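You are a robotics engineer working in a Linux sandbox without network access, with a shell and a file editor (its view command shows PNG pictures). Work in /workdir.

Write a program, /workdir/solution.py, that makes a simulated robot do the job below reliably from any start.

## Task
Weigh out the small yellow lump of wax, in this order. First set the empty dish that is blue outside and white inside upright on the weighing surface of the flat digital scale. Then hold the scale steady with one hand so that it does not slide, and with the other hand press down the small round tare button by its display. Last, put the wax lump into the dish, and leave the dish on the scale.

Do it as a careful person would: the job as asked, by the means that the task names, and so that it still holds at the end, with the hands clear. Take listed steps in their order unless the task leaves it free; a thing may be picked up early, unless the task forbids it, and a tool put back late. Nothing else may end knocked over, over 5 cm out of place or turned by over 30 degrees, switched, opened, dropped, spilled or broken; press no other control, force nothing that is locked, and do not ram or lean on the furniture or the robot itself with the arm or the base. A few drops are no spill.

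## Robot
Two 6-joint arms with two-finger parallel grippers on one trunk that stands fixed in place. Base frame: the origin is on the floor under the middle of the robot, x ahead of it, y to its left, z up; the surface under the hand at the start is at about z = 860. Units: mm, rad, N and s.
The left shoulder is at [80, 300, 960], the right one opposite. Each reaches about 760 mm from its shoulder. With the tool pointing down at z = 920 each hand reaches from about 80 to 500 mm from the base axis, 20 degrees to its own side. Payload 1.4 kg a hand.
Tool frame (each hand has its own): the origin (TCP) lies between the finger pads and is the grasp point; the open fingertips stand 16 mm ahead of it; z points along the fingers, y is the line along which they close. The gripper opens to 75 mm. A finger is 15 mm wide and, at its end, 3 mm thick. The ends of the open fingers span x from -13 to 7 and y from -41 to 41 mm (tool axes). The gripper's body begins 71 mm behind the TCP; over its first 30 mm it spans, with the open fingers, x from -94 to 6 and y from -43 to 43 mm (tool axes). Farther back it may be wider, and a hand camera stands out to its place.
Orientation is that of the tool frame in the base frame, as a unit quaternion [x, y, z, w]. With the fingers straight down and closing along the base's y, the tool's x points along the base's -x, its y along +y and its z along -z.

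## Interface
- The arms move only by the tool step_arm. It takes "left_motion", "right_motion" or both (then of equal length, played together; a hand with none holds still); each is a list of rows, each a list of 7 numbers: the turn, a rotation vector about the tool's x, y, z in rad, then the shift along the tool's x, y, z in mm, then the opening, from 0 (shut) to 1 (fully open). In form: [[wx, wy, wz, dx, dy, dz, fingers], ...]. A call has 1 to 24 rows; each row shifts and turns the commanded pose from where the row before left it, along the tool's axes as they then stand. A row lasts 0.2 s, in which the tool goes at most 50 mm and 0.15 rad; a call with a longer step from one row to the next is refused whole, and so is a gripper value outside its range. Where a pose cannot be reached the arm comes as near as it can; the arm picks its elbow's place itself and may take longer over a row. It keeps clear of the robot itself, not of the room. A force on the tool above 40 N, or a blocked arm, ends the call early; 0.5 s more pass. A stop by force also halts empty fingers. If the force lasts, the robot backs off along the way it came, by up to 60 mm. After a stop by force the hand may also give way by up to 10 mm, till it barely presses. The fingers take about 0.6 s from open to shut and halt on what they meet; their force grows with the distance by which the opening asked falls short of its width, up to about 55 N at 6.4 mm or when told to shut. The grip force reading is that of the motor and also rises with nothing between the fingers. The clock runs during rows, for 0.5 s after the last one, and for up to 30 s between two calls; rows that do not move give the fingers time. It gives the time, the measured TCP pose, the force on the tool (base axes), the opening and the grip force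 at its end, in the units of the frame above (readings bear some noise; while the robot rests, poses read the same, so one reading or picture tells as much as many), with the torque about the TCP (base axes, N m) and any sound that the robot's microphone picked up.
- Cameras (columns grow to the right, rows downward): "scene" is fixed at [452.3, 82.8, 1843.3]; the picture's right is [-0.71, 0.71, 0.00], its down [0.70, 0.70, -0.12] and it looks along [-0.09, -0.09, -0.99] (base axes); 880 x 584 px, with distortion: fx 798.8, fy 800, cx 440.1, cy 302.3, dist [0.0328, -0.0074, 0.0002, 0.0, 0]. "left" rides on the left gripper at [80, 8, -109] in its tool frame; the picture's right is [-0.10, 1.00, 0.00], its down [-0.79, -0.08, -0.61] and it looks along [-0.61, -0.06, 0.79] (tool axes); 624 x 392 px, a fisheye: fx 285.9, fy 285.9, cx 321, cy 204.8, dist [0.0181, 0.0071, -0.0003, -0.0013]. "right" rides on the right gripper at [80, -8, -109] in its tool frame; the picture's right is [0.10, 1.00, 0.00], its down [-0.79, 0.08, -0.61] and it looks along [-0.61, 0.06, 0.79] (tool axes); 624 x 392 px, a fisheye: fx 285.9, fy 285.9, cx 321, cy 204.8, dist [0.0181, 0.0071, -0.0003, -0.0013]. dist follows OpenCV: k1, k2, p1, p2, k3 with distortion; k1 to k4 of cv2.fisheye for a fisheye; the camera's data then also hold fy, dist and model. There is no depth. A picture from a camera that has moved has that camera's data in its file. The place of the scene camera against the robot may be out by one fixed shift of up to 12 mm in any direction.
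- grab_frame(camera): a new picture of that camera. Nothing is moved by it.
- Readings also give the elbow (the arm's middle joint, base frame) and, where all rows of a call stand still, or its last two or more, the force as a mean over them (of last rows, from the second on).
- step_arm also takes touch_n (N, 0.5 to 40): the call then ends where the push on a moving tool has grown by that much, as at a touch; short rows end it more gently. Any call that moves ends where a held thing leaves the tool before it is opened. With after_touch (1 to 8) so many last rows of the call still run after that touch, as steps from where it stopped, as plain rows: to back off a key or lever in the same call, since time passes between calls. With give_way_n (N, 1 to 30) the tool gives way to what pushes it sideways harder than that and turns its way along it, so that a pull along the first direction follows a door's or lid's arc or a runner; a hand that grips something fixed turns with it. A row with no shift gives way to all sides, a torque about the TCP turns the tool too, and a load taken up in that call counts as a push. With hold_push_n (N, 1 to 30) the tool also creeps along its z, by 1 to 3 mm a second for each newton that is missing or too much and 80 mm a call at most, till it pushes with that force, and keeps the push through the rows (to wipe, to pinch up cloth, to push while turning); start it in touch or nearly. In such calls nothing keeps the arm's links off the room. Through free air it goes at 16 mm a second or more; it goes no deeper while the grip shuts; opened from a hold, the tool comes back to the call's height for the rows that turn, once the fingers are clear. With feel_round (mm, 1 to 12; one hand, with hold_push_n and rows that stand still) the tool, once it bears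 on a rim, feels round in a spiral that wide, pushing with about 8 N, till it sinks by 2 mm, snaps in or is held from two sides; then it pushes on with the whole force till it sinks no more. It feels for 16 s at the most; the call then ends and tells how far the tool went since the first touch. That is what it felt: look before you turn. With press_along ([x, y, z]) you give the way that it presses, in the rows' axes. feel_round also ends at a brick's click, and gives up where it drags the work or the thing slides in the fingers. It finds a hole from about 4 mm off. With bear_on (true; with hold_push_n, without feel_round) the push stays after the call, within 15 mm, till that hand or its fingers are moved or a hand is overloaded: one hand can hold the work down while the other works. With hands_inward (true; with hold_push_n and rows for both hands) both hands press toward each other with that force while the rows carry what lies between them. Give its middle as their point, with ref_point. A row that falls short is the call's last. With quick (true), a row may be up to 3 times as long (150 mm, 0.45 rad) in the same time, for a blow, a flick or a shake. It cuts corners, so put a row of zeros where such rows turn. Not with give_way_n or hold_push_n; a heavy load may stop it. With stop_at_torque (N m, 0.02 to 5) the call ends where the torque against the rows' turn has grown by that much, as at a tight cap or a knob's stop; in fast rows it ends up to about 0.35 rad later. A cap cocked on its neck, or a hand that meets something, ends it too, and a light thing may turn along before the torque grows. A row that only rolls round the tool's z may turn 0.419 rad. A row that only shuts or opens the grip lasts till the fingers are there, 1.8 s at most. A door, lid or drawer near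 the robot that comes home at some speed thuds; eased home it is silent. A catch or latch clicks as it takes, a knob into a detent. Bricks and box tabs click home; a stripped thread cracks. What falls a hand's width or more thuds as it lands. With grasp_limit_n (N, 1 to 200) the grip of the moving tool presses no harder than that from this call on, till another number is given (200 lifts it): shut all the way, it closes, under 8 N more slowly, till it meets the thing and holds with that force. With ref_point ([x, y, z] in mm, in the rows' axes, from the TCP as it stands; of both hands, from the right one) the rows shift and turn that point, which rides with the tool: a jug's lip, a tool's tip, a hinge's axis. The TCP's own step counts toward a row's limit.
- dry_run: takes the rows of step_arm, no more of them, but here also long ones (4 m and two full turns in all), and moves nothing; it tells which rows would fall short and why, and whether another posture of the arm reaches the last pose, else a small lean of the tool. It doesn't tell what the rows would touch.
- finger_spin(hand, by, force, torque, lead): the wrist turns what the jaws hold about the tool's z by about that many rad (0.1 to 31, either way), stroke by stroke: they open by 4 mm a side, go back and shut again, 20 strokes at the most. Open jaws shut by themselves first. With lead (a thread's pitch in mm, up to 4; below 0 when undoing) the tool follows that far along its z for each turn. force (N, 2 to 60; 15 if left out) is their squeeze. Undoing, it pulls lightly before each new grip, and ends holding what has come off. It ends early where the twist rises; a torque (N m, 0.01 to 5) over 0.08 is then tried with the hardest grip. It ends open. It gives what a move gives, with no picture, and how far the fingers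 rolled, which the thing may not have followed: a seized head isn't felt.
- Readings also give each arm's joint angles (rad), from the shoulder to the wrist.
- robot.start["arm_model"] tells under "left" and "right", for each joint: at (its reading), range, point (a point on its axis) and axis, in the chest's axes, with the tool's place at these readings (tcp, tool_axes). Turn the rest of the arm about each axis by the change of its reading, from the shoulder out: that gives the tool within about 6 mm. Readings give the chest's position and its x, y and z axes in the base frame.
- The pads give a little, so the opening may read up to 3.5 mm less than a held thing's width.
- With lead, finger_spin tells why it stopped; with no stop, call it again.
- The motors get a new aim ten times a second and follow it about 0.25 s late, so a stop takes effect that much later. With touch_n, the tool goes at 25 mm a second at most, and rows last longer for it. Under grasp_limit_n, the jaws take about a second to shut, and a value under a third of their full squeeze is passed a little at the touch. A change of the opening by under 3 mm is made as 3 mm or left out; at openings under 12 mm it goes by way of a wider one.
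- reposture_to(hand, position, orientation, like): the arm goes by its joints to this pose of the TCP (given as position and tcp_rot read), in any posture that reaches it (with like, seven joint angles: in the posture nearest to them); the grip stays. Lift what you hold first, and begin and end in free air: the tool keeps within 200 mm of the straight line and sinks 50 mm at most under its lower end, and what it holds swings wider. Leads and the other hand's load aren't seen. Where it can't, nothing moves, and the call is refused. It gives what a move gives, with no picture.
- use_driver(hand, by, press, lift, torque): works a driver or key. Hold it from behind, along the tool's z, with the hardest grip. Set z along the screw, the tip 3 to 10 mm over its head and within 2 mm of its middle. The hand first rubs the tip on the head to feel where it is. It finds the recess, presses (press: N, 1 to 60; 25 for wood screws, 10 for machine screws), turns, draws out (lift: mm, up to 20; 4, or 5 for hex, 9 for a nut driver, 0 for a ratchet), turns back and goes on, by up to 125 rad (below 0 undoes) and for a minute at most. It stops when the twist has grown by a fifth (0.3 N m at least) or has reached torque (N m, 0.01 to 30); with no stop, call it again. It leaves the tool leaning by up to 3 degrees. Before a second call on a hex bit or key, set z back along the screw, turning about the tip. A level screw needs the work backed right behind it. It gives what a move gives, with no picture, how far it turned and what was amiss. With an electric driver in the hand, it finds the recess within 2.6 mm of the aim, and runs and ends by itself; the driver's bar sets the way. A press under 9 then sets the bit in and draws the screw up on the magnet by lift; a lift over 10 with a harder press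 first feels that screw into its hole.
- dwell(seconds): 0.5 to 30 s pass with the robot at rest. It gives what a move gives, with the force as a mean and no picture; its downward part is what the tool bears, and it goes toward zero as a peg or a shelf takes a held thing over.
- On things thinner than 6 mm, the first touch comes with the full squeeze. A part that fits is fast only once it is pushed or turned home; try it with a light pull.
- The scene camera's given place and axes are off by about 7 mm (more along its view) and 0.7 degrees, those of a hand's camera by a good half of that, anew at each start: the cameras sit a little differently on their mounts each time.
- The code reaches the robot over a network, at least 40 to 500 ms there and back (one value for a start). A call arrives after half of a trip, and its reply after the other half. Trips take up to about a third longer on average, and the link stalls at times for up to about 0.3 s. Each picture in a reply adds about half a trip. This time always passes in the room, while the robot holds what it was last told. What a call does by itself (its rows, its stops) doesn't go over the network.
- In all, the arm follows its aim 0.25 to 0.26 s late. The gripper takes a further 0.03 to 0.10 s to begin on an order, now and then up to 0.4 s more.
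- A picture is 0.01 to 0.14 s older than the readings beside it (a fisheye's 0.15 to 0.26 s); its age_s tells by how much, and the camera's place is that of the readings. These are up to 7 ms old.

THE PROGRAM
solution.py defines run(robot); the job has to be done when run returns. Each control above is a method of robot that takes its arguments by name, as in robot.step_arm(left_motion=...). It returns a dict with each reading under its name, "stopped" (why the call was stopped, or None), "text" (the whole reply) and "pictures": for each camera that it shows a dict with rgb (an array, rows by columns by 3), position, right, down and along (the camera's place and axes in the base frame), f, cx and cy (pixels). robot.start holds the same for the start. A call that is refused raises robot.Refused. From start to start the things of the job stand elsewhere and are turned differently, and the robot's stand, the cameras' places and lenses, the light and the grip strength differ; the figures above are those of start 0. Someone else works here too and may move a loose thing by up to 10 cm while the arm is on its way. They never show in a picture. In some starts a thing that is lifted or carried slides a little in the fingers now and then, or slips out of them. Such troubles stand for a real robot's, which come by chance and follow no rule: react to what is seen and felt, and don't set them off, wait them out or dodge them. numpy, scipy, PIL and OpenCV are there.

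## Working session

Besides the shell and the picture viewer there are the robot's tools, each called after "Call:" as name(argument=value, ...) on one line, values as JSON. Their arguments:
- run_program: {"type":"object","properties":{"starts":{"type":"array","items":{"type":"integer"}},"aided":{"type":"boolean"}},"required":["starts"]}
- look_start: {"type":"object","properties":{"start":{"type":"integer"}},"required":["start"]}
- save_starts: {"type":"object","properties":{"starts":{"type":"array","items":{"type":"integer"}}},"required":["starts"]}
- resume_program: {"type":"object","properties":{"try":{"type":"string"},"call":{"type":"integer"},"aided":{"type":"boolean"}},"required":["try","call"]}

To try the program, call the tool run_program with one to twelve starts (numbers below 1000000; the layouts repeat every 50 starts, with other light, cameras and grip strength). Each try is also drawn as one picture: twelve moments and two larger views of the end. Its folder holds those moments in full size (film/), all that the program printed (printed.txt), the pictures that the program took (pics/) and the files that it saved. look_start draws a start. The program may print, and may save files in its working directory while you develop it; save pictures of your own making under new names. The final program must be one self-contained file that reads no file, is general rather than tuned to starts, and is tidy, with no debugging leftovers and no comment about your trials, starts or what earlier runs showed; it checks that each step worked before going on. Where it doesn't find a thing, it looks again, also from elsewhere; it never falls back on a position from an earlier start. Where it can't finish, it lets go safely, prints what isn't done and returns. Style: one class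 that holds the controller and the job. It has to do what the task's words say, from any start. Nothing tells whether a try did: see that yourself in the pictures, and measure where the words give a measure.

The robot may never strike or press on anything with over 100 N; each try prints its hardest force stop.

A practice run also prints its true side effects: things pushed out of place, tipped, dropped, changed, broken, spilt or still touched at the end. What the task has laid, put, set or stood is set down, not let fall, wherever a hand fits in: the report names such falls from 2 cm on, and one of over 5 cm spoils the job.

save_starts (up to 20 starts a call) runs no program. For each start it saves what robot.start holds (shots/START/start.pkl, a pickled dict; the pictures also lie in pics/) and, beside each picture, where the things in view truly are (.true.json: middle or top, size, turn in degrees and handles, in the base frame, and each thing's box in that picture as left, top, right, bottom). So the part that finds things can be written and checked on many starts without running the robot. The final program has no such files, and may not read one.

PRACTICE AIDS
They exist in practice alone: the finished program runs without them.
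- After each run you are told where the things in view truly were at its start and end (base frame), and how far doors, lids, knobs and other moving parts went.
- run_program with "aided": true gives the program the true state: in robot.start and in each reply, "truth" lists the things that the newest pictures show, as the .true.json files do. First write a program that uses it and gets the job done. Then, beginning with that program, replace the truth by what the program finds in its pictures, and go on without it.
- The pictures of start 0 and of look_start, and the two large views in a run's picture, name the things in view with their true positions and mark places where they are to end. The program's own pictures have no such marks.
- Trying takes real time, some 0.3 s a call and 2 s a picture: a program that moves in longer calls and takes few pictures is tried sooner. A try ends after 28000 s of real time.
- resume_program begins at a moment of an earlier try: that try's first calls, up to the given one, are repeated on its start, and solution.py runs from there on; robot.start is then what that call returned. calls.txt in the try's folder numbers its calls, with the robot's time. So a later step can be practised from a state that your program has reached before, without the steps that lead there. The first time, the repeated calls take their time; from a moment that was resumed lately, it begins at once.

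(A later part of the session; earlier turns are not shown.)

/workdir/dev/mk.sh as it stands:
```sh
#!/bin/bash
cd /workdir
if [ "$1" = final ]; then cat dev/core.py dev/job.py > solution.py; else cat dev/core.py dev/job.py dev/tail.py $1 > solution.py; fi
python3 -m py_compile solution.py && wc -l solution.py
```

```bash
cd /workdir; cat dev/core.py
```

```text
"""Weigh out a lump of wax: dish on the scale, tare with the scale held, wax into the dish.

The scene camera gives the rough layout. Every grasp and press is aimed with the hand's own
camera, relative to its fingertips, and heights are found by touch. Units: mm, rad, N.
"""
from itertools import product
from types import SimpleNamespace

import cv2
import numpy as np
from scipy import ndimage
from scipy.spatial.transform import Rotation

UP = np.array([0.0, 0.0, 1.0])
TABLE_Z = 860.0
HANDS = {"left": 1, "right": -1}
BACKLASH = np.array([0.0025, 0.008, 0.007, 0.005, 0.004, 0.004])  # How far each joint trails its command.
LOOKOUTS = [(520, 170), (520, -270), (560, -30), (680, 200), (660, -300), (430, 330), (430, -430)]
STEPS = ["set the dish on the scale", "tare the scale while holding it", "put the wax into the dish"]

# The scale, in its own frame: origin in the middle of the glass, y away from the display.
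SCALE_HALF = np.array([85.0, 110.0])
SCALE_HEIGHT = 18.0
SCALE_CORNER = 20.0
GLASS = 5.0
DISPLAY = np.array([0.0, -86.0, 0.0])
DISPLAY_HALF = np.array([30.0, 12.0])
BUTTON = np.array([55.0, -86.0, 3.0])
BUTTON_RADIUS = 9.0
PAN = np.array([0.0, 18.0, 0.0])
HOLD = np.array([-57.0, -82.0, 0.0])  # Beside the display, where a push is not weighed.
ZERO_WIDTH = (23.0, 35.0)  # The width of "0 g" on the display; the dish's weight has a digit more.

DISH_RADIUS = 40.6
DISH_HEIGHT = 30.0
DISH_DEPTH = 22.5
WALL_SLOPE = 26.0  # Degrees from the vertical, just under the rim.
WAX_HEIGHT = 10.0

# The hand, in the tool frame. A finger's y counts outward from its pad.
FINGERTIP = np.array([[6.0, 0.0, 15.0], [-5.0, 0.0, 15.0]])
PINCH = np.array([0.5, 0.0, 15.0])
FINGER_END = np.array([[-23, 0, -8], [-16, 0, 3], [-5, 0, 14.5], [6, 0.6, 15], [6, 2.6, 15], [6, 4.9, 1], [6, 7, -12]])
FINGER = np.array([[7, -1, 16], [7, 4, 16], [7, 9, -12], [7, 25, -52], [7, 25, -68], [7, -1, -68],
                   [-6, -1, 16], [-18, -1, 3], [-62, -1, -55]], float)
FINGER_BALLS = np.array([[0, 2, 8, 9], [-6, 3, -10, 15], [-18, 8, -42, 28]], float)
BODY_BALLS = np.array([[-18, -32, -86, 27], [-18, 32, -86, 27], [-70, -32, -86, 27], [-70, 32, -86, 27],
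                       [-45, 0, -125, 38], [35, 0, -115, 20], [86, 0, -117, 25]], float)


# ---------------------------------------------------------------- geometry and kinematics

def turn(vector):
    return Rotation.from_rotvec(vector).as_matrix()


def turn_of(matrix):
    return Rotation.from_matrix(matrix).as_rotvec()


def length(vector):
    return np.linalg.norm(vector, axis=-1)


def unit(vector):
    return vector / length(vector)[..., None]


def apart(a, b):
    """Distance as seen from above."""
    return length((a - b)[..., :2])


def spot_on(thing, point):
    return thing.at + point @ turn(thing.yaw * UP).T


def beyond_scale(scale, points):
    """How far the points lie outside the scale's outline, as seen from above."""
    local = (points - scale.at) @ turn(scale.yaw * UP)
    return length(np.maximum(np.abs(local[..., :2]) - SCALE_HALF, 0))


def on_pan(dish, scale, within=36.0):
    return apart(dish.at, spot_on(scale, PAN)) < within


def read_arm(start, hand):
    model = start["arm_model"][hand]
    chest, chest_axes = np.array(start["chest position"]), np.array(start["chest axes"])
    used = np.ptp(model["range"], axis=1) > 0
    arm = SimpleNamespace(
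        used=used, zero=np.array(model["at"])[used], limits=np.array(model["range"])[used] + [0.08, -0.08],
        pivots=chest + np.array(model["point"])[used] @ chest_axes,
        hinges=unit(np.array(model["axis"])[used] @ chest_axes), tcp=chest + np.array(model["tcp"]) @ chest_axes,
        axes=Rotation.from_matrix((np.array(model["tool_axes"]) @ chest_axes).T).as_matrix())
    upper, fore = np.diff(arm.pivots[1:4], axis=0)
    bend = np.arctan2(np.cross(upper, fore) @ arm.hinges[2], upper @ fore)
    arm.limits[2, 0] = arm.zero[2] - bend + 0.4  # The elbow is never quite straightened.
    return arm


def forward(arm, joints):
    """Tool places and axes, and the joints' pivots and hinges, for rows of joint angles."""
    axes, origin = np.tile(np.eye(3), (len(joints), 1, 1)), np.zeros((len(joints), 3))
    pivots, hinges = [], []
    for pivot, hinge, angles in zip(arm.pivots, arm.hinges, (joints - arm.zero).T):
        pivots.append(origin + axes @ pivot)
        hinges.append(axes @ hinge)
        axes = axes @ turn(np.outer(angles, hinge))
        origin = pivots[-1] - axes @ pivot
    return origin + axes @ arm.tcp, axes @ arm.axes, np.stack(pivots, 1), np.stack(hinges, 1)


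def inverse(arm, tcp, axes, lever=100.0):
    """Joint angles that come nearest to each pose, and by how much they miss it."""
    joints = np.tile(arm.zero, (len(tcp), 1))
    for _ in range(40):
        at, turned, pivots, hinges = forward(arm, joints)
        error = np.c_[tcp - at, lever * turn_of(axes @ turned.transpose(0, 2, 1))]
        effect = np.concatenate([np.cross(hinges, at[:, None] - pivots), lever * hinges], 2)
        pull = (effect @ error[..., None])[..., 0]
        effect[np.where(pull < 0, joints <= arm.limits[:, 0], joints >= arm.limits[:, 1])] = 0
        step = np.linalg.solve(effect @ effect.transpose(0, 2, 1) + 100 * np.eye(6), effect @ error[..., None])[..., 0]
        step *= 0.3 / np.maximum(np.abs(step).max(1, keepdims=True), 0.3)
        joints = np.clip(joints + step, *arm.limits.T)
    return joints, length(error)


def arm_balls(arm, joints, gap):
    """Middles and radii of balls that cover fingers, gripper, camera, wrist and forearm."""
    tcp, axes, pivots, hinges = forward(arm, joints)
    finger = FINGER_BALLS + [0, gap / 2, 0, 0]
    tool = np.vstack([finger, finger * [1, -1, 1, 1], BODY_BALLS])
    wrist = [pivots[:, 4] + hinges[:, 4] * along for along in (-45, 0, 30)]
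    forearm = [pivots[:, 3] + (pivots[:, 2] - pivots[:, 3]) * share for share in (0, 0.25, 0.5)]
    middles = np.concatenate([tcp[:, None] + tool[:, :3] @ axes.transpose(0, 2, 1), np.stack(wrist + forearm, 1)], 1)
    return middles, np.r_[tool[:, 3], [40.0] * 6]


def tool_axes(heading, tilt, lean, roll):
    """Fingers down, tilted ahead along the heading, leant sideways and rolled; all in degrees."""
    angles = np.stack(np.broadcast_arrays(heading, -np.asarray(tilt), lean), -1)
    return (Rotation.from_euler("ZYX", angles, degrees=True).as_matrix() @ np.diag([-1.0, 1.0, -1.0])
            @ turn(np.multiply.outer(np.radians(roll), UP)))


def options(*choices):
    return np.array(list(product(*choices)), float).T


# ---------------------------------------------------------------- cameras

def make_view(picture):
    rgb = np.ascontiguousarray(picture["rgb"], np.uint8)
    r, g, b = cv2.split(np.log(rgb.astype(np.float32) + 40))
    axes = np.array([picture[name] for name in ("right", "down", "along")], float).T
    at = np.array(picture["position"], float)
    return SimpleNamespace(
        rgb=rgb, tones=cv2.merge([(r + g + b) / 3, g - (r + b) / 2, r - b]), free=np.ones(r.shape, np.uint8),
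        at=at, axes=Rotation.from_matrix(axes).as_matrix(), tip=None,
        focal=np.array([picture["f"], picture.get("fy", picture["f"])]), middle=np.array([picture["cx"], picture["cy"]]),
        dist=np.array(picture["dist"], float), fisheye=picture["model"] == "fisheye")


def project(view, points):
    x, y, z = np.moveaxis((points - view.at) @ view.axes, -1, 0)
    d = view.dist
    if view.fisheye:
        r = np.hypot(x, y) + 1e-9
        t = np.minimum(np.arctan2(r, z), 1.6)
        k = t * np.polyval([d[3], d[2], d[1], d[0], 1], t * t) / r
        flat = np.stack([x * k, y * k], -1)
    else:
        x, y = x / np.maximum(z, 1), y / np.maximum(z, 1)
        r2 = np.minimum(x * x + y * y, 1.5)
        k = np.polyval([d[4], d[1], d[0], 1], r2) + 2 * (d[2] * y + d[3] * x)
        flat = np.stack([x * k + d[3] * r2, y * k + d[2] * r2], -1)
    return flat * view.focal + view.middle


def rays(view, pixels):
    matrix = np.array([[view.focal[0], 0, view.middle[0]], [0, view.focal[1], view.middle[1]], [0, 0, 1]])
    undistort = cv2.fisheye.undistortPoints if view.fisheye else cv2.undistortPoints
    flat = undistort(np.asarray(pixels, float).reshape(-1, 1, 2), matrix, view.dist).reshape(-1, 2)
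    return unit(np.c_[flat, np.ones(len(flat))]) @ view.axes.T


def at_height(view, point, z):
    """Where the line of sight through the point comes to height z."""
    return view.at + (point - view.at) * (z - view.at[2]) / (point[2] - view.at[2])


def sample(image, pixels, how=cv2.INTER_LINEAR):
    pixels = np.asarray(pixels, np.float32)
    grid = pixels[None] if pixels.ndim == 2 else pixels
    values = cv2.remap(image, grid, None, how, borderMode=cv2.BORDER_REPLICATE)
    return values[0] if pixels.ndim == 2 else values


def seen(view, pixels):
    inside = ((pixels > 3) & (pixels < np.array(view.free.shape[::-1]) - 4)).all(-1)
    return inside & (sample(view.free, pixels, cv2.INTER_NEAREST) > 0)


def hide_fingers(view, tcp, axes, gap):
    for side in (-1, 1):
        corners = (FINGER + [0, gap / 2, 0]) * [1, side, 1]
        ends = np.array(list(product(corners, corners)))
        lines = ends[:, :1] + np.linspace(0, 1, 9)[:, None] * (ends[:, 1:] - ends[:, :1])
        cv2.polylines(view.free, list(np.round(project(view, tcp + lines @ axes.T)).astype(np.int32)), False, 0, 3)
    view.free[-50:] = 0
    view.free[:] = ~ndimage.binary_fill_holes(view.free == 0)


def finger_offset(view, corners):
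    """By how many pixels the dark end of a finger lies off its expected corners, and how clearly."""
    pixels = project(view, corners)
    along = np.diff(pixels, axis=0)
    out = unit(along[:, ::-1] * [1, -1])
    out = np.tile(out * np.sign(np.sum(out * (pixels[:-1] - pixels.mean(0)))), (5, 1)) * 1.5
    points = (pixels[:-1] + np.linspace(0.1, 0.9, 5)[:, None, None] * along).reshape(-1, 2)
    offsets = np.mgrid[-30:30:0.4, -30:30:0.4].reshape(2, -1).T
    light = cv2.GaussianBlur(np.log(view.rgb.max(2).astype(np.float32) + 15), (0, 0), 0.7)
    outside, inside = (sample(light, offsets[:, None] + points + step) for step in (out, -out))
    marks = np.mean(np.sqrt(np.maximum(outside - inside, 0)), 1)
    return offsets[marks.argmax()], marks.max()


def camera_shift(view, tcp, axes, gap):
    """By how much a hand camera's given place is out (tool axes), judged by the open fingertips."""
    sights, across = [], axes[:, 1] * gap
    for side in (-1, 1):
        offset, mark = finger_offset(view, tcp + ((FINGER_END + [0, gap / 2, 0]) * [1, side, 1]) @ axes.T)
        if mark < 0.4:
            return None
        sights.append(rays(view, project(view, tcp + axes @ FINGERTIP[0] + side * across / 2) + offset)[0])
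    ranges = np.linalg.lstsq(np.c_[-sights[0], sights[1]], across, rcond=None)[0]
    miss = length(ranges[1] * sights[1] - ranges[0] * sights[0] - across)
    shift = FINGERTIP[0] - (view.at + ranges @ sights / 2 - tcp) @ axes
    return shift if miss < 1.8 and length(shift) < 22 else None


# ---------------------------------------------------------------- finding things

def steps(span, spacing):
    count = int(round(span / spacing))
    return (np.arange(count) + 0.5) / max(count, 1)


def outline(middle, half, corner, spacing):
    """Points and outward normals round a rectangle with rounded corners."""
    points, normals = [], []
    inner = np.asarray(half, float) - corner
    for quarter, sign in enumerate(([1, 1], [-1, 1], [-1, -1], [1, -1])):
        out = np.array([np.cos(quarter * np.pi / 2), np.sin(quarter * np.pi / 2)])
        along = np.array([-out[1], out[0]])
        side = 2 * abs(along @ inner)
        for s in steps(side, spacing):
            points.append(out * (abs(out @ inner) + corner) + along * side * (s - 0.5))
            normals.append(out)
        for s in steps(corner * np.pi / 2, spacing):
            normals.append(out * np.cos(s * np.pi / 2) + along * np.sin(s * np.pi / 2))
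            points.append(inner * sign + corner * normals[-1])
    zeros = np.zeros(len(points))
    return np.c_[points, zeros] + middle, np.c_[normals, zeros]


def edge_model(*parts):
    """Join (points, normals, sign) parts; sign 1 is brighter outside, -1 inside, 0 either."""
    return SimpleNamespace(points=np.vstack([p[0] for p in parts]), normals=np.vstack([p[1] for p in parts]),
                           sign=np.concatenate([np.broadcast_to(p[2], len(p[0])) for p in parts]))


def scale_edges(eye):
    """The scale's edges as they show from eye (in the scale's frame)."""
    points, normals = outline(np.zeros(3), SCALE_HALF, SCALE_CORNER, 6)
    near = np.sum((eye - points) * normals, 1) > 0
    points[near, 2] -= GLASS
    return edge_model((points, normals, near.astype(int)), (*outline(DISPLAY, DISPLAY_HALF, 0, 3), -1),
                      (*outline(BUTTON, [BUTTON_RADIUS] * 2, BUTTON_RADIUS, 3.5), 0))


def dish_edges(eye):
    return edge_model((*outline(np.zeros(3), [DISH_RADIUS] * 2, DISH_RADIUS, 4), -1))


# A thing's place is the middle of its top. The weights are for brightness, greenness and warmth.
SCALE = SimpleNamespace(edges=scale_edges, contrast=np.diag([1.0, 1.5, 1.0]), brighter=np.array([1.0, 2.0, 0.0]),
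                        height=SCALE_HEIGHT, yaws=np.radians(np.arange(-180, 180, 4.0)))
DISH = SimpleNamespace(edges=dish_edges, contrast=np.diag([0.25, 0.0, 1.0]), brighter=np.array([0.1, 0.0, 1.0]),
                       height=DISH_HEIGHT, yaws=np.zeros(1))


def edge_distances(tones, kind):
    """Distance to the nearest edge: 16 maps by the way it brightens, then 8 by direction alone."""
    fine = cv2.merge([cv2.GaussianBlur(c, (0, 0), s) for c, s in zip(cv2.split(tones), (0.8, 1.2, 1.2))])
    gy, gx = np.gradient(fine, axis=(0, 1))
    cx, cy = gx @ kind.contrast, gy @ kind.contrast
    spread, skew = np.sum(cx * cx - cy * cy, -1), 2 * np.sum(cx * cy, -1)
    angle = np.arctan2(skew, spread) / 2
    angle += np.pi * (np.cos(angle) * (gx @ kind.brighter) + np.sin(angle) * (gy @ kind.brighter) < 0)
    size = np.hypot(spread, skew) ** 0.5
    size = np.minimum(size / np.clip(2 * np.median(size), 0.006, 0.017) * 100, 20000)
    edges = cv2.Canny((size * np.cos(angle)).astype(np.int16), (size * np.sin(angle)).astype(np.int16),
                      100, 170, L2gradient=True) > 0
    edges &= (size > 1.25 * cv2.GaussianBlur(size, (0, 0), 3)) | (size > 600)
    maps = [cv2.distanceTransform((~edges | (np.cos(angle - k * np.pi / 8) < 0.93)).astype(np.uint8), cv2.DIST_L2, 5)
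            for k in range(16)]
    return np.array(maps + [np.minimum(maps[k], maps[k + 8]) for k in range(8)])


def edge_slots(outward, sign):
    """Which of the distance maps holds edges with these normals in the picture."""
    k = np.round(np.arctan2(outward[:, 1], outward[:, 0]) / (np.pi / 8)).astype(int)
    return np.where(sign == 0, 16 + k % 8, (k + 8 * (sign < 0)) % 16)


def sweep(view, kind, count, pitch=2.0):
    """The likeliest places and turns of a thing anywhere on the table, best first."""
    x, y = np.meshgrid(np.arange(240, 920, pitch), np.arange(-600, 600, pitch))
    places = np.stack([x, y, np.full_like(x, TABLE_Z + kind.height)], -1)
    pixels = project(view, places)
    match = np.maximum(1 - edge_distances(sample(view.tones, pixels), kind) / 2.5, 0)
    model = kind.edges(1000 * UP)
    pad = int(length(model.points).max() / pitch) + 2
    match = np.pad(np.where(seen(view, pixels), match, np.float32(0.15)), ((0, 0), (pad, pad), (pad, pad)))
    rows, columns = x.shape
    totals = []
    for yaw in kind.yaws:
        cells = np.round(model.points @ turn(yaw * UP).T / pitch).astype(int) + pad
        slots = edge_slots(model.normals @ turn(yaw * UP).T, model.sign)
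        totals.append(sum(match[k, r:r + rows, c:c + columns] for k, (c, r, _) in zip(slots, cells)) / len(slots))
    total, turns = np.max(totals, 0), np.argmax(totals, 0)
    peaks = map(tuple, np.argwhere((total == ndimage.maximum_filter(total, 21)) & (total > 0.2)))
    return [SimpleNamespace(at=places[p], yaw=kind.yaws[turns[p]]) for p in sorted(peaks, key=lambda p: -total[p])[:count]]


def evolve(score, crowd, size, rounds, random):
    """Improve the best of a crowd of guesses by differential evolution; best first."""
    marks = score(crowd)
    order = np.argsort(-marks)[:size]
    crowd, marks = crowd[order], marks[order]
    for _ in range(rounds):
        a, b, c = random.integers(size, size=(3, size))
        trial = crowd + random.uniform(0.2, 0.8, (size, 1)) * (crowd[a] - crowd[b])
        trial += random.uniform(0, 0.6, (size, 1)) * (crowd[np.argsort(-marks)[c // 5]] - crowd)
        new = score(trial)
        crowd[new > marks] = trial[new > marks]
        marks = np.maximum(marks, new)
    return crowd[np.argsort(-marks)], marks.max()


def fit(view, kind, guess):
    """Lay a thing's edges on the picture near a guess.

    A hand truly leans by some degrees against its readings. That lean about the fingertips is
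    fitted too and taken out, so the result tells where the thing lies from the fingertips.
    """
    pivot = guess.at if view.tip is None else view.tip
    spread = np.array([3, 3, 5, 0.01, 0.01, 0.03] if view.tip is None else [14, 14, 8, 0.04, 0.04, 0.05])
    spread[5] *= len(kind.yaws) > 1
    model = kind.edges((view.at - guess.at) @ turn(guess.yaw * UP))
    maps = edge_distances(view.tones, kind)
    stack = maps.reshape(-1, maps.shape[2])

    def pixels(crowd, points):
        x = crowd * spread
        level = points @ turn(np.outer(guess.yaw + x[:, 5], UP)).transpose(0, 2, 1)
        level += (guess.at - pivot + x[:, :3])[:, None]
        return project(view, pivot + level @ turn(x[:, 3:] * [1, 1, 0]).transpose(0, 2, 1))

    def slots_at(member):
        here, along, out = (pixels(member[None], model.points + step)[0]
                            for step in (0, np.cross(UP, model.normals), model.normals))
        across = (along - here)[:, ::-1] * [1, -1]
        return edge_slots(across * np.sign(np.sum(across * (out - here), 1))[:, None], model.sign)

    def gaps(crowd):
        where = pixels(crowd, model.points)
        return sample(stack, where + np.outer(slots, [0, maps.shape[1]])), seen(view, where)

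    def score(crowd):
        gap, visible = gaps(crowd)
        return np.where(visible, np.maximum(1 - gap / reach, 0), 0.3).mean(1) - 0.003 * np.sum(crowd ** 2, 1)

    random = np.random.default_rng(0)
    results = []
    for _ in range(1 if view.tip is None else 3):
        crowd, slots = random.normal(size=(1500, 6)), slots_at(np.zeros(6))
        for reach, size, rounds in ((12, 250, 10), (7, 150, 14), (4, 80, 16), (2.5, 40, 30)):
            crowd, mark = evolve(score, crowd, size, rounds, random)
            slots = slots_at(crowd[0]) if reach <= 4 else slots
        results.append((mark, crowd[:1], slots))
    mark, best, slots = max(results, key=lambda result: result[0])
    gap, visible = gaps(best)
    x = best[0] * spread
    return SimpleNamespace(at=guess.at + x[:3], yaw=guess.yaw + x[5], mark=mark,
                           share=np.sum((gap < 1.5) & visible) / max(visible.sum(), 0.45 * visible.size),
                           pixels=lambda points: pixels(best, points)[0])


def balanced(view):
    """The picture's logarithmic colours, with the pale table as zero."""
    log = np.log(cv2.GaussianBlur(view.rgb.astype(np.float32), (0, 0), 0.8) + 12)
    unclipped = log[view.rgb.max(2) < 252]
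    return log - np.median(unclipped[unclipped[:, 2] >= np.percentile(unclipped[:, 2], 85)], 0)


def has_dish_colours(view, dish):
    """White inside, and some blue on the rim or the outer wall."""
    colours = balanced(view)

    def on_rings(*rings):
        pixels = dish.pixels(np.vstack([outline(z * UP, [r, r], r, 3)[0] for r, z in rings]))
        return sample(colours, pixels)[seen(view, pixels)]

    inside, outside = on_rings((16, 0), (24, 0), (30, 0)), on_rings((41.5, 0), (43, 0), (41, -4), (39, -9))
    if len(inside) < 20 or len(outside) < 20:
        return False
    r, g, b = np.median(inside, 0)
    white = g > -1.0 and -0.03 < r - b < 0.35 and abs(g - (r + b) / 2) < 0.1
    return white and r - b - np.percentile(outside[:, 0] - outside[:, 2], 5) > 0.2


def find(view, kind, guess=None):
    """The scale or the dish: near the guess if it is clearly there, else wherever the picture shows it."""
    def fits(guesses, share):
        things = [fit(view, kind, each) for each in guesses]
        return [thing for thing in things if thing.share > share and (kind is SCALE or has_dish_colours(view, thing))]

    things = fits([guess], 0.55) if guess else []
    if not things or things[0].share < 0.75:
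        things += fits(sweep(view, kind, 3), 0.65)
    return max(things, key=lambda thing: thing.mark, default=None)


def find_wax(view, z, near):
    """The yellow blob of the lump's size nearest to a place, taken to have its middle at height z."""
    r, g, b = cv2.split(balanced(view))
    yellow, hue = np.minimum(r, g + 0.05) - b, (r - g) / np.maximum(r - b, 0.01)
    labels, _ = ndimage.label(ndimage.binary_fill_holes((yellow > 0.2) & (hue < 0.3)))
    circle = outline(np.zeros(3), [1, 1], 1, 0.25)[0][:, :2]
    lumps = []
    for label, box in enumerate(ndimage.find_objects(labels), 1):
        rows, columns = np.argwhere(labels[box] == label).T + [[box[0].start], [box[1].start]]
        if len(rows) < 20 or np.median(yellow[rows, columns]) < 0.26 or np.median(hue[rows, columns]) > 0.24:
            continue
        middle = np.array([columns.mean(), rows.mean()])
        sight = rays(view, middle)[0]
        at = at_height(view, view.at + sight, z)
        size = 4 * np.sqrt(np.abs(np.linalg.eigvalsh(np.cov(columns, rows)))) * length(at - view.at) / view.focal[0]
        around = sample(r - b, middle + circle * 2 * np.sqrt(len(rows) / np.pi))
        if sight[2] < 0 and size[0] > 7 and 11 < size[1] < 28 and np.percentile(around, 65) < 0.28:
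            lumps.append(SimpleNamespace(at=at, yaw=0.0))
    return min((lump for lump in lumps if apart(lump.at, near) < 420), key=lambda lump: apart(lump.at, near), default=None)


def text_width(view, scale):
    """How wide the writing on the display is, or None if it cannot be made out."""
    x, y = np.meshgrid(np.arange(-27.5, 28, 0.5), np.arange(-7.5, 8, 0.5))
    pixels = scale.pixels(DISPLAY + np.stack([x, y, 0 * x], -1).reshape(-1, 3)).reshape(*x.shape, 2)
    if seen(view, pixels).mean() < 0.97:
        return None
    face = cv2.GaussianBlur(sample(view.rgb.astype(np.float32).mean(2), pixels), (0, 0), 1)
    ink = np.sort(1 - face / np.maximum(ndimage.grey_closing(face, (31, 25)), 1), 0)[-10:].mean(0)
    width = np.ptp(x[0, ink >= 0.5 * ink.max()])
    return width if ink.max() > 0.15 and width > ZERO_WIDTH[0] else None
```

```bash
cd /workdir; cat dev/job.py | head -420
```

```text
# ---------------------------------------------------------------- the robot

class Weigher:
    """Moves both arms and does the job. A step that goes wrong raises RuntimeError and is tried anew."""

    def __init__(self, robot):
        self.robot = robot
        self.reading = robot.start
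        self.arms = {hand: read_arm(robot.start, hand) for hand in HANDS}
        self.opening = dict.fromkeys(HANDS, 1.0)
        self.lag = {hand: np.zeros(6) for hand in HANDS}
        self.shift = dict.fromkeys(HANDS)
        self.load = dict.fromkeys(HANDS)
        self.scale = self.dish = self.wax = self.display = None
        self.pressed = False
        self.press_force = 5
        for hand in HANDS:
            self.hand_view(hand, robot.start["pictures"][hand])

    # Readings and moves

    def pose(self, hand):
        return (np.array(self.reading[f"{hand}_position"], float),
                Rotation.from_quat(self.reading[f"{hand}_tcp_rot"]).as_matrix())

    def joints(self, hand):
        return np.array(self.reading[f"{hand}_joint angles"])[self.arms[hand].used]

    def gap(self, hand):
        return self.reading[f"{hand}_finger_gap"]

    def fingertip(self, hand):
        tcp, axes = self.pose(hand)
        return tcp + axes @ FINGERTIP[0]

    def play(self, hand, rows, **settings):
        rows = [[*map(float, row), self.opening[hand]] for row in rows]
        for first in range(0, len(rows), 24):
            self.reading = self.robot.step_arm(**{f"{hand}_motion": rows[first:first + 24]}, **settings)
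            if self.reading["stopped"]:
                raise RuntimeError(f"the {hand} hand was stopped ({self.reading['stopped']})")

    def grip(self, hand, gap, **settings):
        self.opening[hand] = min(gap / 75, 1.0)
        self.play(hand, np.zeros((4, 6)), **settings)

    def trail(self, hand, change):
        """Note how the joints trail their command after turning by that much."""
        self.lag[hand] = np.clip(self.lag[hand] + 6 * change, -BACKLASH, BACKLASH)
        return self.lag[hand]

    def rows_to(self, hand, tcp, axes, pace):
        """Rows for a straight, eased move, kept within the arm's reach and led by the joints' backlash."""
        arm = self.arms[hand]
        here, turned = self.pose(hand)
        twist = turn_of(turned.T @ axes)
        count = int(max(length(tcp - here) / pace, length(twist) / 0.1) * 1.4) + 2
        share = (1 - np.cos(np.linspace(0, np.pi, count + 1)[:, None])) / 2
        joints, _ = inverse(arm, here + share * (tcp - here), turned @ turn(share * twist), lever=40.0)
        lag = self.lag[hand]
        leads = [self.trail(hand, change) - lag for change in np.diff(joints, axis=0)]
        places, frames = forward(arm, joints[1:] + leads)[:2]
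        back = np.concatenate([[turned], frames[:-1]]).transpose(0, 2, 1)
        turns = turn_of(back @ frames)
        shifts = (back @ np.diff(places, axis=0, prepend=[here])[..., None])[..., 0]
        turns *= 0.14 / np.maximum(length(turns), 0.14)[:, None]
        shifts *= 48 / np.maximum(length(shifts), 48)[:, None]
        return np.vstack([np.c_[turns, shifts], np.zeros(6)])

    def move(self, hand, tcp, axes=None, within=12.0, pace=30.0):
        """Go to a pose, and make up for the soft joints until the readings are near it."""
        axes = self.pose(hand)[1] if axes is None else axes
        for _ in range(4):
            self.play(hand, self.rows_to(hand, tcp, axes, pace))
            if length(self.pose(hand)[0] - tcp) < within:
                return
        if length(self.pose(hand)[0] - tcp) > within + 10:
            raise RuntimeError(f"the {hand} hand does not get to its place")

    def rise(self, hand, height, within=6.0):
        self.move(hand, self.pose(hand)[0] + height * UP, within=within, pace=15.0)

    def bear_down(self, hand, force, expected, **settings):
        """Sink straight down onto what lies about the expected way below, and push on it."""
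        (start, axes), joints = self.pose(hand), self.joints(hand)
        self.play(hand, np.zeros((10 + int(expected / 3), 6)), hold_push_n=force,
                  press_along=[float(part) for part in -UP @ axes], **settings)
        self.trail(hand, self.joints(hand) - joints)
        if start[2] - self.pose(hand)[0][2] > expected + 22:
            raise RuntimeError(f"the {hand} hand found nothing under it")

    def park(self, hand):
        """Lift the hand clear and take it to its side of the table, out of the scene camera's way."""
        tcp, axes = self.pose(hand)
        side = np.array([300.0, 520.0 * HANDS[hand], TABLE_Z + 105])
        if apart(tcp, side) > 30:
            if tcp[2] < TABLE_Z + 85:
                self.move(hand, tcp + (TABLE_Z + 95 - tcp[2]) * (UP + axes[:, 2] / axes[2, 2]) / 2)
            self.move(hand, side, tool_axes(40 * HANDS[hand], 12, 0, 0))

    # Choosing postures

    def heading(self, hand, spot):
        x, y, _ = spot - self.arms[hand].pivots[0]
        return np.degrees(np.arctan2(y, x))

    def room(self, balls, radii):
        """Free space round each ball: to the table, and to the scale and the dish."""
        z = balls[..., 2]
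        things = np.full(z.shape, np.inf)
        if self.scale:
            things = np.hypot(beyond_scale(self.scale, balls), np.maximum(z - TABLE_Z - SCALE_HEIGHT, 0))
        if self.dish:
            over = np.maximum(z - self.dish.at[2], 0)
            things = np.minimum(things, np.hypot(np.maximum(apart(balls, self.dish.at) - DISH_RADIUS, 0), over))
        return z - TABLE_Z - radii, things - radii

    def postures(self, hand, tcp, axes, gap=0.0, cost=0.0, free_fingers=False):
        """Rate poses: within reach with some to spare, upright, with a steep view and room for the hand."""
        arm = self.arms[hand]
        joints, miss = inverse(arm, tcp, axes)
        _, spare = inverse(arm, tcp + 15 * UP + 8 * unit((tcp - arm.pivots[0]) * [1, 1, 0]), axes)
        balls, radii = arm_balls(arm, joints, gap)
        table, things = self.room(balls, radii)
        fingers = 2 * len(FINGER_BALLS)
        room = np.c_[table[:, fingers:], things[:, 0 if free_fingers else fingers:]]
        slant = np.degrees(np.arccos(np.clip(-axes[:, 2, 2], -1, 1)))
        sight = np.degrees(np.arccos(np.clip(axes[:, 2] @ unit(BODY_BALLS[-1, :3] - FINGERTIP[0]), -1, 1)))
        cost = (cost + 20 * miss + 4 * spare + np.maximum(slant - 15, 0) + 0.6 * np.maximum(sight - 30, 0)
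                + 3 * np.maximum(22 - room.min(1), 0) + 4 * np.abs(joints - arm.zero)[:, 4:].sum(1))
        return [SimpleNamespace(tcp=tcp[i], axes=axes[i], balls=balls[i], radii=radii, cost=cost[i])
                for i in np.argsort(cost)]

    def rim_posture(self, hand, rim, slack=(0,)):
        """One finger inside the dish's near wall and one outside; the dish may stand nearer by the slack."""
        swing, tilt, nearer = options(range(-30, 31, 10), np.arange(WALL_SLOPE, 47, 2), slack)
        heading = self.heading(hand, rim) + swing
        ahead = turn(np.outer(np.radians(heading), UP))[:, :, 0]
        axes = tool_axes(heading, tilt, 0, 90 * HANDS[hand])
        tcp = rim - ahead * (DISH_RADIUS + nearer[:, None]) + 4 * axes[:, :, 0] - UP
        return self.postures(hand, tcp, axes, 25, 0.3 * nearer + 0.1 * abs(swing))[0]

    def pinch_posture(self, hand, ground, gap, free_fingers=True):
        """Both fingertips on the ground, on either side of a place."""
        swing, tilt = options(range(-90, 91, 10), range(0, 47, 3))
        axes = tool_axes(self.heading(hand, ground) + swing, tilt, 0, 0)
        tcp = ground - (axes @ PINCH) * [1, 1, 0] - (axes @ FINGERTIP[0]) * UP
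        return self.postures(hand, tcp, axes, gap, free_fingers=free_fingers)[0]

    def poke_postures(self, hand, spot):
        """The shut fingers' lowest edge on a place."""
        tilt, lean, roll = options(range(10, 46, 5), range(-30, 31, 10), range(-90, 91, 30))
        axes = tool_axes(self.heading(hand, spot), tilt, lean, roll)
        front = np.clip(0.5 - 2.5 * axes[:, 2, :1], 0, 1)
        edge = FINGERTIP[1] + front * (FINGERTIP[0] - FINGERTIP[1])
        return self.postures(hand, spot - (axes @ edge[..., None])[..., 0], axes)

    def two_hand_postures(self, holder, presser):
        """Postures for holding the scale and pressing its button that keep the hands well apart."""
        holds = self.poke_postures(holder, spot_on(self.scale, HOLD))[:120]
        presses = self.poke_postures(presser, spot_on(self.scale, BUTTON))[:120]
        others = np.array([[press.balls + rise * UP for rise in (0, 30, 60)] for press in presses])
        pairs = []
        for hold in holds:
            between = length(others[..., None, :] - hold.balls) - hold.radii - hold.radii[:, None]
            crowding = 4 * np.maximum(40 - between.min((1, 2, 3)), 0)
            costs = 0.7 * hold.cost + crowding + [press.cost for press in presses]
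            pairs.append((costs.min(), hold, presses[costs.argmin()]))
        return min(pairs, key=lambda pair: pair[0])[1:]

    # Looking

    def hand_view(self, hand, picture):
        view = make_view(picture)
        tcp, axes = self.pose(hand)
        if self.shift[hand] is None and self.gap(hand) > 40:
            self.shift[hand] = camera_shift(view, tcp, axes, self.gap(hand))
        if self.shift[hand] is not None:
            view.at += axes @ self.shift[hand]
        hide_fingers(view, tcp, axes, self.gap(hand))
        view.tip = self.fingertip(hand)
        return view

    def look(self, camera):
        picture = self.robot.grab_frame(camera=camera)["pictures"][camera]
        view = self.hand_view(camera, picture) if camera in HANDS else make_view(picture)
        for hand in HANDS.keys() - {camera}:
            balls, radii = arm_balls(self.arms[hand], self.joints(hand)[None], self.gap(hand))
            for ball, radius in zip(balls[0], radii):
                if (ball - view.at) @ view.axes[:, 2] > 0:
                    size = radius * view.focal[0] / max(length(ball - view.at), radius)
                    cv2.circle(view.free, tuple(int(p) for p in project(view, ball)), int(size), 0, -1)
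        return view

    def peek(self, x, y):
        """Hold the nearer hand high over a place for a picture."""
        hand = "left" if y > 0 else "right"
        posture = self.poke_postures(hand, np.array([x - 60, y + 30 * HANDS[hand], TABLE_Z + 130]))[0]
        self.grip(hand, 75)
        self.move(hand, posture.tcp, posture.axes)
        view = self.look(hand)
        self.park(hand)
        return view

    def views(self):
        yield self.look("scene")
        for place in ([self.scale.at[:2]] if self.scale else []) + LOOKOUTS:
            yield self.peek(*place)

    def support(self, view, point, height):
        """The height of what a thing so high, seen at this point, stands on: the scale or the table."""
        glass = TABLE_Z + SCALE_HEIGHT
        return glass if self.scale and beyond_scale(self.scale, at_height(view, point, glass + height)) == 0 else TABLE_Z

    def see_wax(self, view):
        wax = find_wax(view, TABLE_Z + 20, self.scale.at if self.scale else np.array([550.0, -100.0, TABLE_Z]))
        if wax:
            wax.in_dish = self.dish and apart(at_height(view, wax.at, self.dish.at[2]), self.dish.at) < DISH_RADIUS - 4
            wax.ground = self.dish.at[2] - DISH_DEPTH if wax.in_dish else self.support(view, wax.at, WAX_HEIGHT / 2)
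            wax.at = at_height(view, wax.at, wax.ground + WAX_HEIGHT / 2)
        return wax

    def survey(self, *wanted):
        """Find everything afresh, looking from more places until the wanted things have been seen."""
        self.scale = self.dish = self.wax = self.display = None
        for view in self.views():
            scale = find(view, SCALE)
            if scale:
                scale.at = at_height(view, scale.at, TABLE_Z + SCALE_HEIGHT)
                self.scale, self.display = scale, text_width(view, scale) or self.display
            dish = find(view, DISH)
            if dish:
                dish.at = at_height(view, dish.at, self.support(view, dish.at, DISH_HEIGHT) + DISH_HEIGHT)
                self.dish = dish
            self.wax = self.see_wax(view) or self.wax
            missing = [name for name in wanted if getattr(self, name) is None]
            if not missing:
                return
        raise RuntimeError(f"cannot see the {' or the '.join(missing)}")

    def locate(self, view, kind, guess):
        thing = find(view, kind, guess)
        if thing is None:
            raise RuntimeError(f"the hand cannot see the {'scale' if kind is SCALE else 'dish'}")
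        return thing

    def locate_wax(self, view, guess, z):
        wax = find_wax(view, z, guess.at)
        if wax is None or apart(wax.at, guess.at) > 160:
            raise RuntimeError("the hand cannot see the wax")
        return wax

    def locate_scale_with_dish(self, view, guess):
        scale = self.locate(view, SCALE, guess)
        place = (self.dish.at - self.scale.at) @ turn(self.scale.yaw * UP)
        dish = find(view, DISH, SimpleNamespace(at=spot_on(scale, place), yaw=0.0))
        if apart(scale.at, self.scale.at) > 55 or dish and not on_pan(dish, scale, within=42.0):
            raise RuntimeError("the scale or the dish was moved")
        return scale

    def close_in(self, hand, thing, plan, locate):
        """Hover over a thing and look, then again from lower down; gives the posture for where it is."""
        high, low = 70, 30
        height = high
        for _ in range(4):
            posture = plan(thing)
            self.move(hand, posture.tcp + height * posture.axes[:, 2] / posture.axes[2, 2], posture.axes, within=8.0)
            before, thing = thing, locate(self.look(hand), thing)
            steady = apart(thing.at, before.at) < 30
            if height == low and steady:
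                posture.tcp = posture.tcp + thing.at - before.at
                return thing, posture
            if height == low:
                break
            height = low if steady else high
        raise RuntimeError("a thing was moved as the hand came near")

    # Handling

    def take(self, hand, name, force, widths):
        self.grip(hand, 0, grasp_limit_n=force)
        if not widths[0] < self.gap(hand) < widths[1]:
            self.grip(hand, self.gap(hand) + 20)
            raise RuntimeError(f"the {hand} hand missed the {name}")
        tcp, axes = self.pose(hand)
        self.load[hand] = SimpleNamespace(name=name, thinnest=widths[0], tcp=tcp, axes=axes)

    def holds(self, hand):
        return self.load[hand] and self.gap(hand) > self.load[hand].thinnest

    def carry(self, hand, tcp, axes=None, within=12.0):
        """Go in short stages, which keeps a low load at its height, and make sure that it is still there."""
        here, turned = self.pose(hand)
        twist = np.zeros(3) if axes is None else turn_of(turned.T @ axes)
        shares = np.linspace(0, 1, int(apart(here, tcp) / 70) + 2)[1:]
        for share in shares:
            self.move(hand, here + share * (tcp - here), turned @ turn(share * twist), within if share == 1 else 12.0, 16.0)
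            if not self.holds(hand):
                raise RuntimeError(f"the {self.load[hand].name} slipped out of the {hand} hand")

    def set_down(self, hand, drop):
        self.bear_down(hand, 1, drop)
        self.grip(hand, self.gap(hand) + 15)
        self.load[hand] = None

    def withdraw(self):
        """Put back whatever is still held, and take both hands away."""
        for hand in sorted(HANDS, key=lambda hand: -self.pose(hand)[0][2]):
            if self.holds(hand):
                self.grip(hand, 0)
            if self.holds(hand):
                origin = self.load[hand]
                self.carry(hand, np.r_[origin.tcp[:2], self.pose(hand)[0][2]], origin.axes)
                self.carry(hand, origin.tcp + 15 * UP)
                self.set_down(hand, 15)
            self.load[hand] = None
            self.park(hand)

    # The job

    def place_dish(self):
        def onto_pan(hand, scale):
            return self.rim_posture(hand, spot_on(scale, PAN) + DISH_HEIGHT * UP, slack=(0, 8, 16))

        hand = min(HANDS, key=lambda hand: self.rim_posture(hand, self.dish.at).cost + onto_pan(hand, self.scale).cost)
        self.grip(hand, 28)
        dish, posture = self.close_in(hand, self.dish, lambda dish: self.rim_posture(hand, dish.at),
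                                      lambda view, dish: self.locate(view, DISH, dish))
        self.move(hand, posture.tcp - 22 * posture.axes[:, 2], posture.axes, within=3.0)
        self.move(hand, posture.tcp, posture.axes, within=7.0, pace=8.0)
        if length(self.locate(self.look(hand), DISH, dish).at - dish.at) > 10:
            raise RuntimeError("the dish's wall is not between the fingers")
        self.take(hand, "dish", 25, (1, 18))

        tcp = self.pose(hand)[0] + (TABLE_Z + SCALE_HEIGHT + DISH_HEIGHT + 20 - self.dish.at[2]) * UP
        self.carry(hand, tcp, within=4.0)
        scale = self.scale
        for _ in range(4):
            posture = onto_pan(hand, scale)
            self.carry(hand, np.r_[posture.tcp[:2], tcp[2]], posture.axes)
            before, scale = scale, self.locate(self.look(hand), SCALE, scale)
            if apart(scale.at, before.at) < 8:
                return self.set_down(hand, 20)
        raise RuntimeError("the dish does not come over the weighing surface")

    def poke(self, hand, posture, point, scale, force, **settings):
        """Push the shut fingers on a point of the scale, in the posture planned for it."""
        offset = posture.tcp - spot_on(self.scale, point)

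        def plan(scale):
            return SimpleNamespace(tcp=spot_on(scale, point) + offset, axes=posture.axes)

        self.grip(hand, 0, grasp_limit_n=25)
        scale, _ = self.close_in(hand, scale, plan, self.locate_scale_with_dish)
        self.move(hand, plan(scale).tcp + 10 * UP, posture.axes, within=2.5, pace=10.0)
        self.bear_down(hand, force, 10, **settings)
        return scale

    def tare(self):
        holder, presser = HANDS if spot_on(self.scale, HOLD)[1] > spot_on(self.scale, BUTTON)[1] else reversed(HANDS)
        hold, press = self.two_hand_postures(holder, presser)
        scale = self.poke(holder, hold, HOLD, self.scale, 6, bear_on=True)
        scale.at[2] = self.scale.at[2]
        self.poke(presser, press, BUTTON, scale, self.press_force)
        self.pressed = True
        self.press_force = min(self.press_force + 2, 11)
        self.rise(presser, 30)
        self.robot.dwell(seconds=1.0)

    def take_wax(self, hand):
        ground = self.wax.ground
        self.grip(hand, 50)
        wax, posture = self.close_in(hand, self.wax, lambda wax: self.pinch_posture(hand, np.r_[wax.at[:2], ground], 50),
                                     lambda view, wax: self.locate_wax(view, wax, ground + WAX_HEIGHT / 2))
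        self.move(hand, posture.tcp + 18 * UP, posture.axes, within=4.0)
        self.bear_down(hand, 2, 18)
        for _ in range(4):
            wax = self.locate_wax(self.look(hand), wax, self.fingertip(hand)[2] + WAX_HEIGHT / 2)
            tcp, axes = self.pose(hand)
            off = (wax.at - tcp - axes @ PINCH) * [1, 1, 0]
            if np.all(np.abs(off @ axes)[:2] < [3.5, 5]):
                return self.take(hand, "wax", 8, (5, 24))
            if length(off) > 30:
                break
            self.rise(hand, 8, within=4.0)
            self.move(hand, tcp + off + 8 * UP, axes, within=2.5, pace=10.0)
            self.bear_down(hand, 1, 8)
        raise RuntimeError("the wax is not between the fingers")

    def place_wax(self):
        def into_dish(hand):
            return self.pinch_posture(hand, self.dish.at - DISH_DEPTH * UP, 20, free_fingers=False)

        hand = min(HANDS, key=lambda hand: self.pinch_posture(hand, self.wax.at, 50).cost + into_dish(hand).cost)
        self.take_wax(hand)

        tcp = self.pose(hand)[0] + (TABLE_Z + SCALE_HEIGHT + 18 - self.wax.ground) * UP
        self.carry(hand, tcp, within=4.0)
        posture = into_dish(hand)
        way = (posture.tcp - tcp) * [1, 1, 0]
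        tcp = tcp + unit(way) * max(length(way) - 95, 0)
        self.carry(hand, tcp, posture.axes)
        self.carry(hand, tcp + DISH_HEIGHT * UP, posture.axes, within=6.0)
        dish = self.dish
        for looks in range(4):
            view = self.look(hand)
            before, dish = dish, self.locate(view, DISH, dish)
            scale = find(view, SCALE, self.scale)
            if scale and not on_pan(dish, scale, within=42.0):
                raise RuntimeError("the dish was moved")
            posture.tcp = posture.tcp + dish.at - before.at
            if looks and apart(dish.at, before.at) < 10:
                self.carry(hand, posture.tcp + 13 * UP, posture.axes, within=4.0)
                return self.set_down(hand, 13)
            self.carry(hand, posture.tcp + (DISH_DEPTH + 16) * UP, posture.axes, within=6.0)
        raise RuntimeError("the wax does not come over the dish")

    def steps_done(self):
```

```bash
cd /workdir; sed -n 420,460p dev/job.py; cat dev/tail.py; cat dev/ov.py; cat dev/t12.py
```

```text
    def steps_done(self):
        """How many of the steps hold, as the cameras show it now."""
        self.survey("scale", "dish", *(("display", "wax") if self.pressed else ()))
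        filled = self.pressed and self.wax.in_dish
        if not on_pan(self.dish, self.scale, within=55.0 if filled else 36.0):
            self.pressed = filled
            return 0
        if filled:
            return 3
        return 2 if self.pressed and self.display < ZERO_WIDTH[1] else 1

    def run(self):
        done, troubles = 0, 0
        for rounds_left in reversed(range(16)):
            try:
                self.withdraw()
                for hand in HANDS:
                    if self.shift[hand] is None:
                        self.peek(560, 250 * HANDS[hand])
                done = self.steps_done()
                if done == len(STEPS) or troubles > 6 or not rounds_left:
                    break
                (self.place_dish, self.tare, self.place_wax)[done]()
            except (RuntimeError, self.robot.Refused) as trouble:
                print(f"Trouble: {trouble}.")
                troubles += 1
                if troubles > 8:
                    break
        print("Not done: " + "; ".join(STEPS[done:]) + "." if STEPS[done:] else "The wax is weighed out.")


def run(robot):
    Weigher(robot).run()


# ======== development wrapper ========
import pickle as _pickle, time as _time, traceback as _tb
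_LOG = []
_F = open('trace.txt', 'w')
np.set_printoptions(precision=1, suppress=True, linewidth=220)
def _w(*a):
    print(*a, file=_F); _F.flush()
class _Spy:
    def __init__(s, robot):
        s.r = robot; s.start = robot.start; s.Refused = robot.Refused; s.n = 0; s.last = robot.start
    def step_arm(s, **kw):
        s.n += 1
        r = s.last = s.r.step_arm(**kw)
        h = 'left' if 'left_motion' in kw else 'right'
        extra = [l for l in r['text'].split('\n') if l.split(':')[0] not in r or 'sound' in l]
        _w('      #%d t%.1f' % (s.n, r['time_s']), h[0], len(kw[h + '_motion']), {k: v for k, v in kw.items() if 'motion' not in k and k != 'press_along'} or '',
           np.array(r[h + '_position']), 'F', np.array(r[h + '_force']), 'g', r[h + '_finger_gap'], r[h + '_finger_force'], r['stopped'] or '', extra or '')
        _LOG.append(('step', s.n, kw, {k: v for k, v in r.items() if k != 'pictures'}))
        return r
    def grab_frame(s, camera):
        s.n += 1
        r = s.r.grab_frame(camera=camera)
        T = {t['name']: t for t in r.get('truth', [])}
        _w('      #%d look' % s.n, camera, [(k[-6:], T[k].get('centre'), T[k].get('tilt', T[k].get('now'))) for k in ('weighing dish', 'wax lump', 'pigment scale', 'pigment scale tare button') if k in T] or '')
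        _LOG.append(('look', s.n, camera, {k: v for k, v in s.last.items() if k not in ('pictures', 'arm_model')}, r.get('truth')))
        return r
    def dwell(s, **k):
        s.n += 1; return s.r.dwell(**k)
    def __getattr__(s, k): return getattr(s.r, k)
def _short(v):
    if isinstance(v, SimpleNamespace):
        if hasattr(v, 'rgb'): return 'view'
        if hasattr(v, 'edges'): return 'SCALE' if v is SCALE else 'DISH'
        return '<' + ' '.join(f'{k}={_short(x)}' for k, x in vars(v).items() if k in ('at', 'yaw', 'mark', 'share', 'tcp', 'cost', 'axes', 'in_dish')) + '>'
    if isinstance(v, np.ndarray) and v.shape == (3, 3):
        return 'R(slant %.0f hd %.0f x%s)' % (np.degrees(np.arccos(min(1, -v[2, 2]))), np.degrees(np.arctan2(v[1, 2], v[0, 2])), v[:, 0])
    if isinstance(v, (float, np.floating)): return '%.2f' % v
    if isinstance(v, (tuple, list)): return '(' + ','.join(map(_short, v)) + ')'
    return '' if callable(v) else str(v)
def _wrap(owner, name, pre=False):
    f = owner[name] if isinstance(owner, dict) else getattr(owner, name)
    def g(*a, **k):
        shown = [x for x in a if not isinstance(x, Weigher)]
        if pre: _w(('    ' if name == 'move' else '') + name, *map(_short, shown), k or '')
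        out = f(*a, **k)
        if not pre: _w('  ' + name, _short(shown[1]) if name == 'fit' else '', '->', _short(out))
        if name in ('fit', 'find_wax'): _draw(name, a, out)
        return out
    if isinstance(owner, dict): owner[name] = g
    else: setattr(owner, name, g)
def _draw(name, a, out):
    v = a[0]
    if out is None: return
    if name == 'fit':
        uv = out.pixels(a[1].edges((v.at - out.at) @ turn(out.yaw * UP)).points)
        if v.tip is not None: _w('      tip in thing', (v.tip - out.at) @ turn(out.yaw * UP))
    else: uv = project(v, out.at[None])
    _LOG.append(('fit', _SPY[0].n, uv, getattr(out, 'share', 1)))
_SPY = []
for _n in ('fit', 'find_wax', 'text_width', 'camera_shift', 'has_dish_colours'): _wrap(globals(), _n)
for _n in ('rim_posture', 'pinch_posture', 'two_hand_postures'): _wrap(Weigher, _n)
for _n in ('move', 'place_dish', 'tare', 'place_wax', 'survey', 'withdraw', 'set_down', 'bear_down'): _wrap(Weigher, _n, True)
def run(robot):
    _SPY.append(_Spy(robot))
    try:
        Weigher(_SPY[0]).run()
    except Exception:
        print(_tb.format_exc()[-900:])
    _pickle.dump(_LOG, open('log.pkl', 'wb'))
import sys,pickle,glob,numpy as np,cv2;sys.path.insert(0,'dev')
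from mont import mont
run=glob.glob('runs/'+sys.argv[1]+'*')[0];want=[int(a) for a in sys.argv[2].split(',')] if len(sys.argv)>2 and sys.argv[2]!='all' else None
scale=float(sys.argv[3]) if len(sys.argv)>3 else .62
L=pickle.load(open(run+'/log.pkl','rb'));ims=[]
files=iter(sorted(glob.glob(run+'/pics/*.png'))[3:])
for e in L:
    if e[0]=='look': name=next(files)
    if e[0]!='look' or (want and e[1] not in want) or (not want and e[2]=='scene'): continue
    im=cv2.imread(name)[...,::-1].copy()
    for f in L:
        if f[0]=='fit' and f[1]==e[1]:
            for q in f[2]: cv2.circle(im,tuple(np.round(q).astype(int)),1 if len(f[2])>1 else 2,(0,255,0) if f[3]>.55 else (255,0,0),-1)
    if e[2]!='scene': im=im[:330,50:574].copy()
    cv2.putText(im,f'{e[1]} {e[2]}',(5,25),0,.8,(255,0,0),2);ims.append(im)
mont(ims,min(len(ims),max(1,int(1650/(ims[0].shape[1]*scale)))),'viz/a.png',scale)
import sys,time,pickle,json,glob;sys.path.insert(0,'dev')
from core import *
from cam import load
np.set_printoptions(precision=2,suppress=True,linewidth=200)
def st(v,dish):
    colours=balanced(v)
    def on_rings(*rings):
        pixels = dish.pixels(np.vstack([outline(z * UP, [r, r], r, 3)[0] for r, z in rings]))
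        return sample(colours, pixels)[seen(v, pixels)]
    inside, outside = on_rings((16, 0), (24, 0), (30, 0)), on_rings((41.5, 0), (43, 0), (41, -4), (39, -9))
    r,g,b=np.median(inside,0);return [dish.share,g,r-b,g-(r+b)/2,r-b-np.percentile(outside[:,0]-outside[:,2],5)]
G=[]
for i in range(30):
    d,T=load(i);v=make_view(d['pictures']['scene'])
    for k,g in enumerate(sweep(v,DISH,3)):
        f=fit(v,DISH,g)
        if k==0: G.append(st(v,f))
        elif f.share>.5 and st(v,f)[1]>-1 and abs(st(v,f)[2]-.15)<.3: print(i,f.at,np.array(st(v,f)))
print(np.sort(G,0)[[0,1,2,15,-2,-1]])
for f in sorted(glob.glob('runs/008_start0/pics/*scene.json')):
    p=json.load(open(f));p['rgb']=cv2.imread(f[:-4]+'png')[...,::-1];v=make_view(p);print(np.array(st(v,fit(v,DISH,sweep(v,DISH,1)[0]))))
```

```bash
cd /workdir; python3 - <<'E'
s=open('dev/core.py').read()
s=s.replace("white = g > -1.0 and -0.03 < r - b < 0.35","white = g > -1.0 and 0.0 < r - b < 0.35").replace("outside[:, 2], 5) > 0.2\n","outside[:, 2], 5) > 0.15\n")
open('dev/core.py','w').write(s)
E
dev/mk.sh
```

```text
991 solution.py
```

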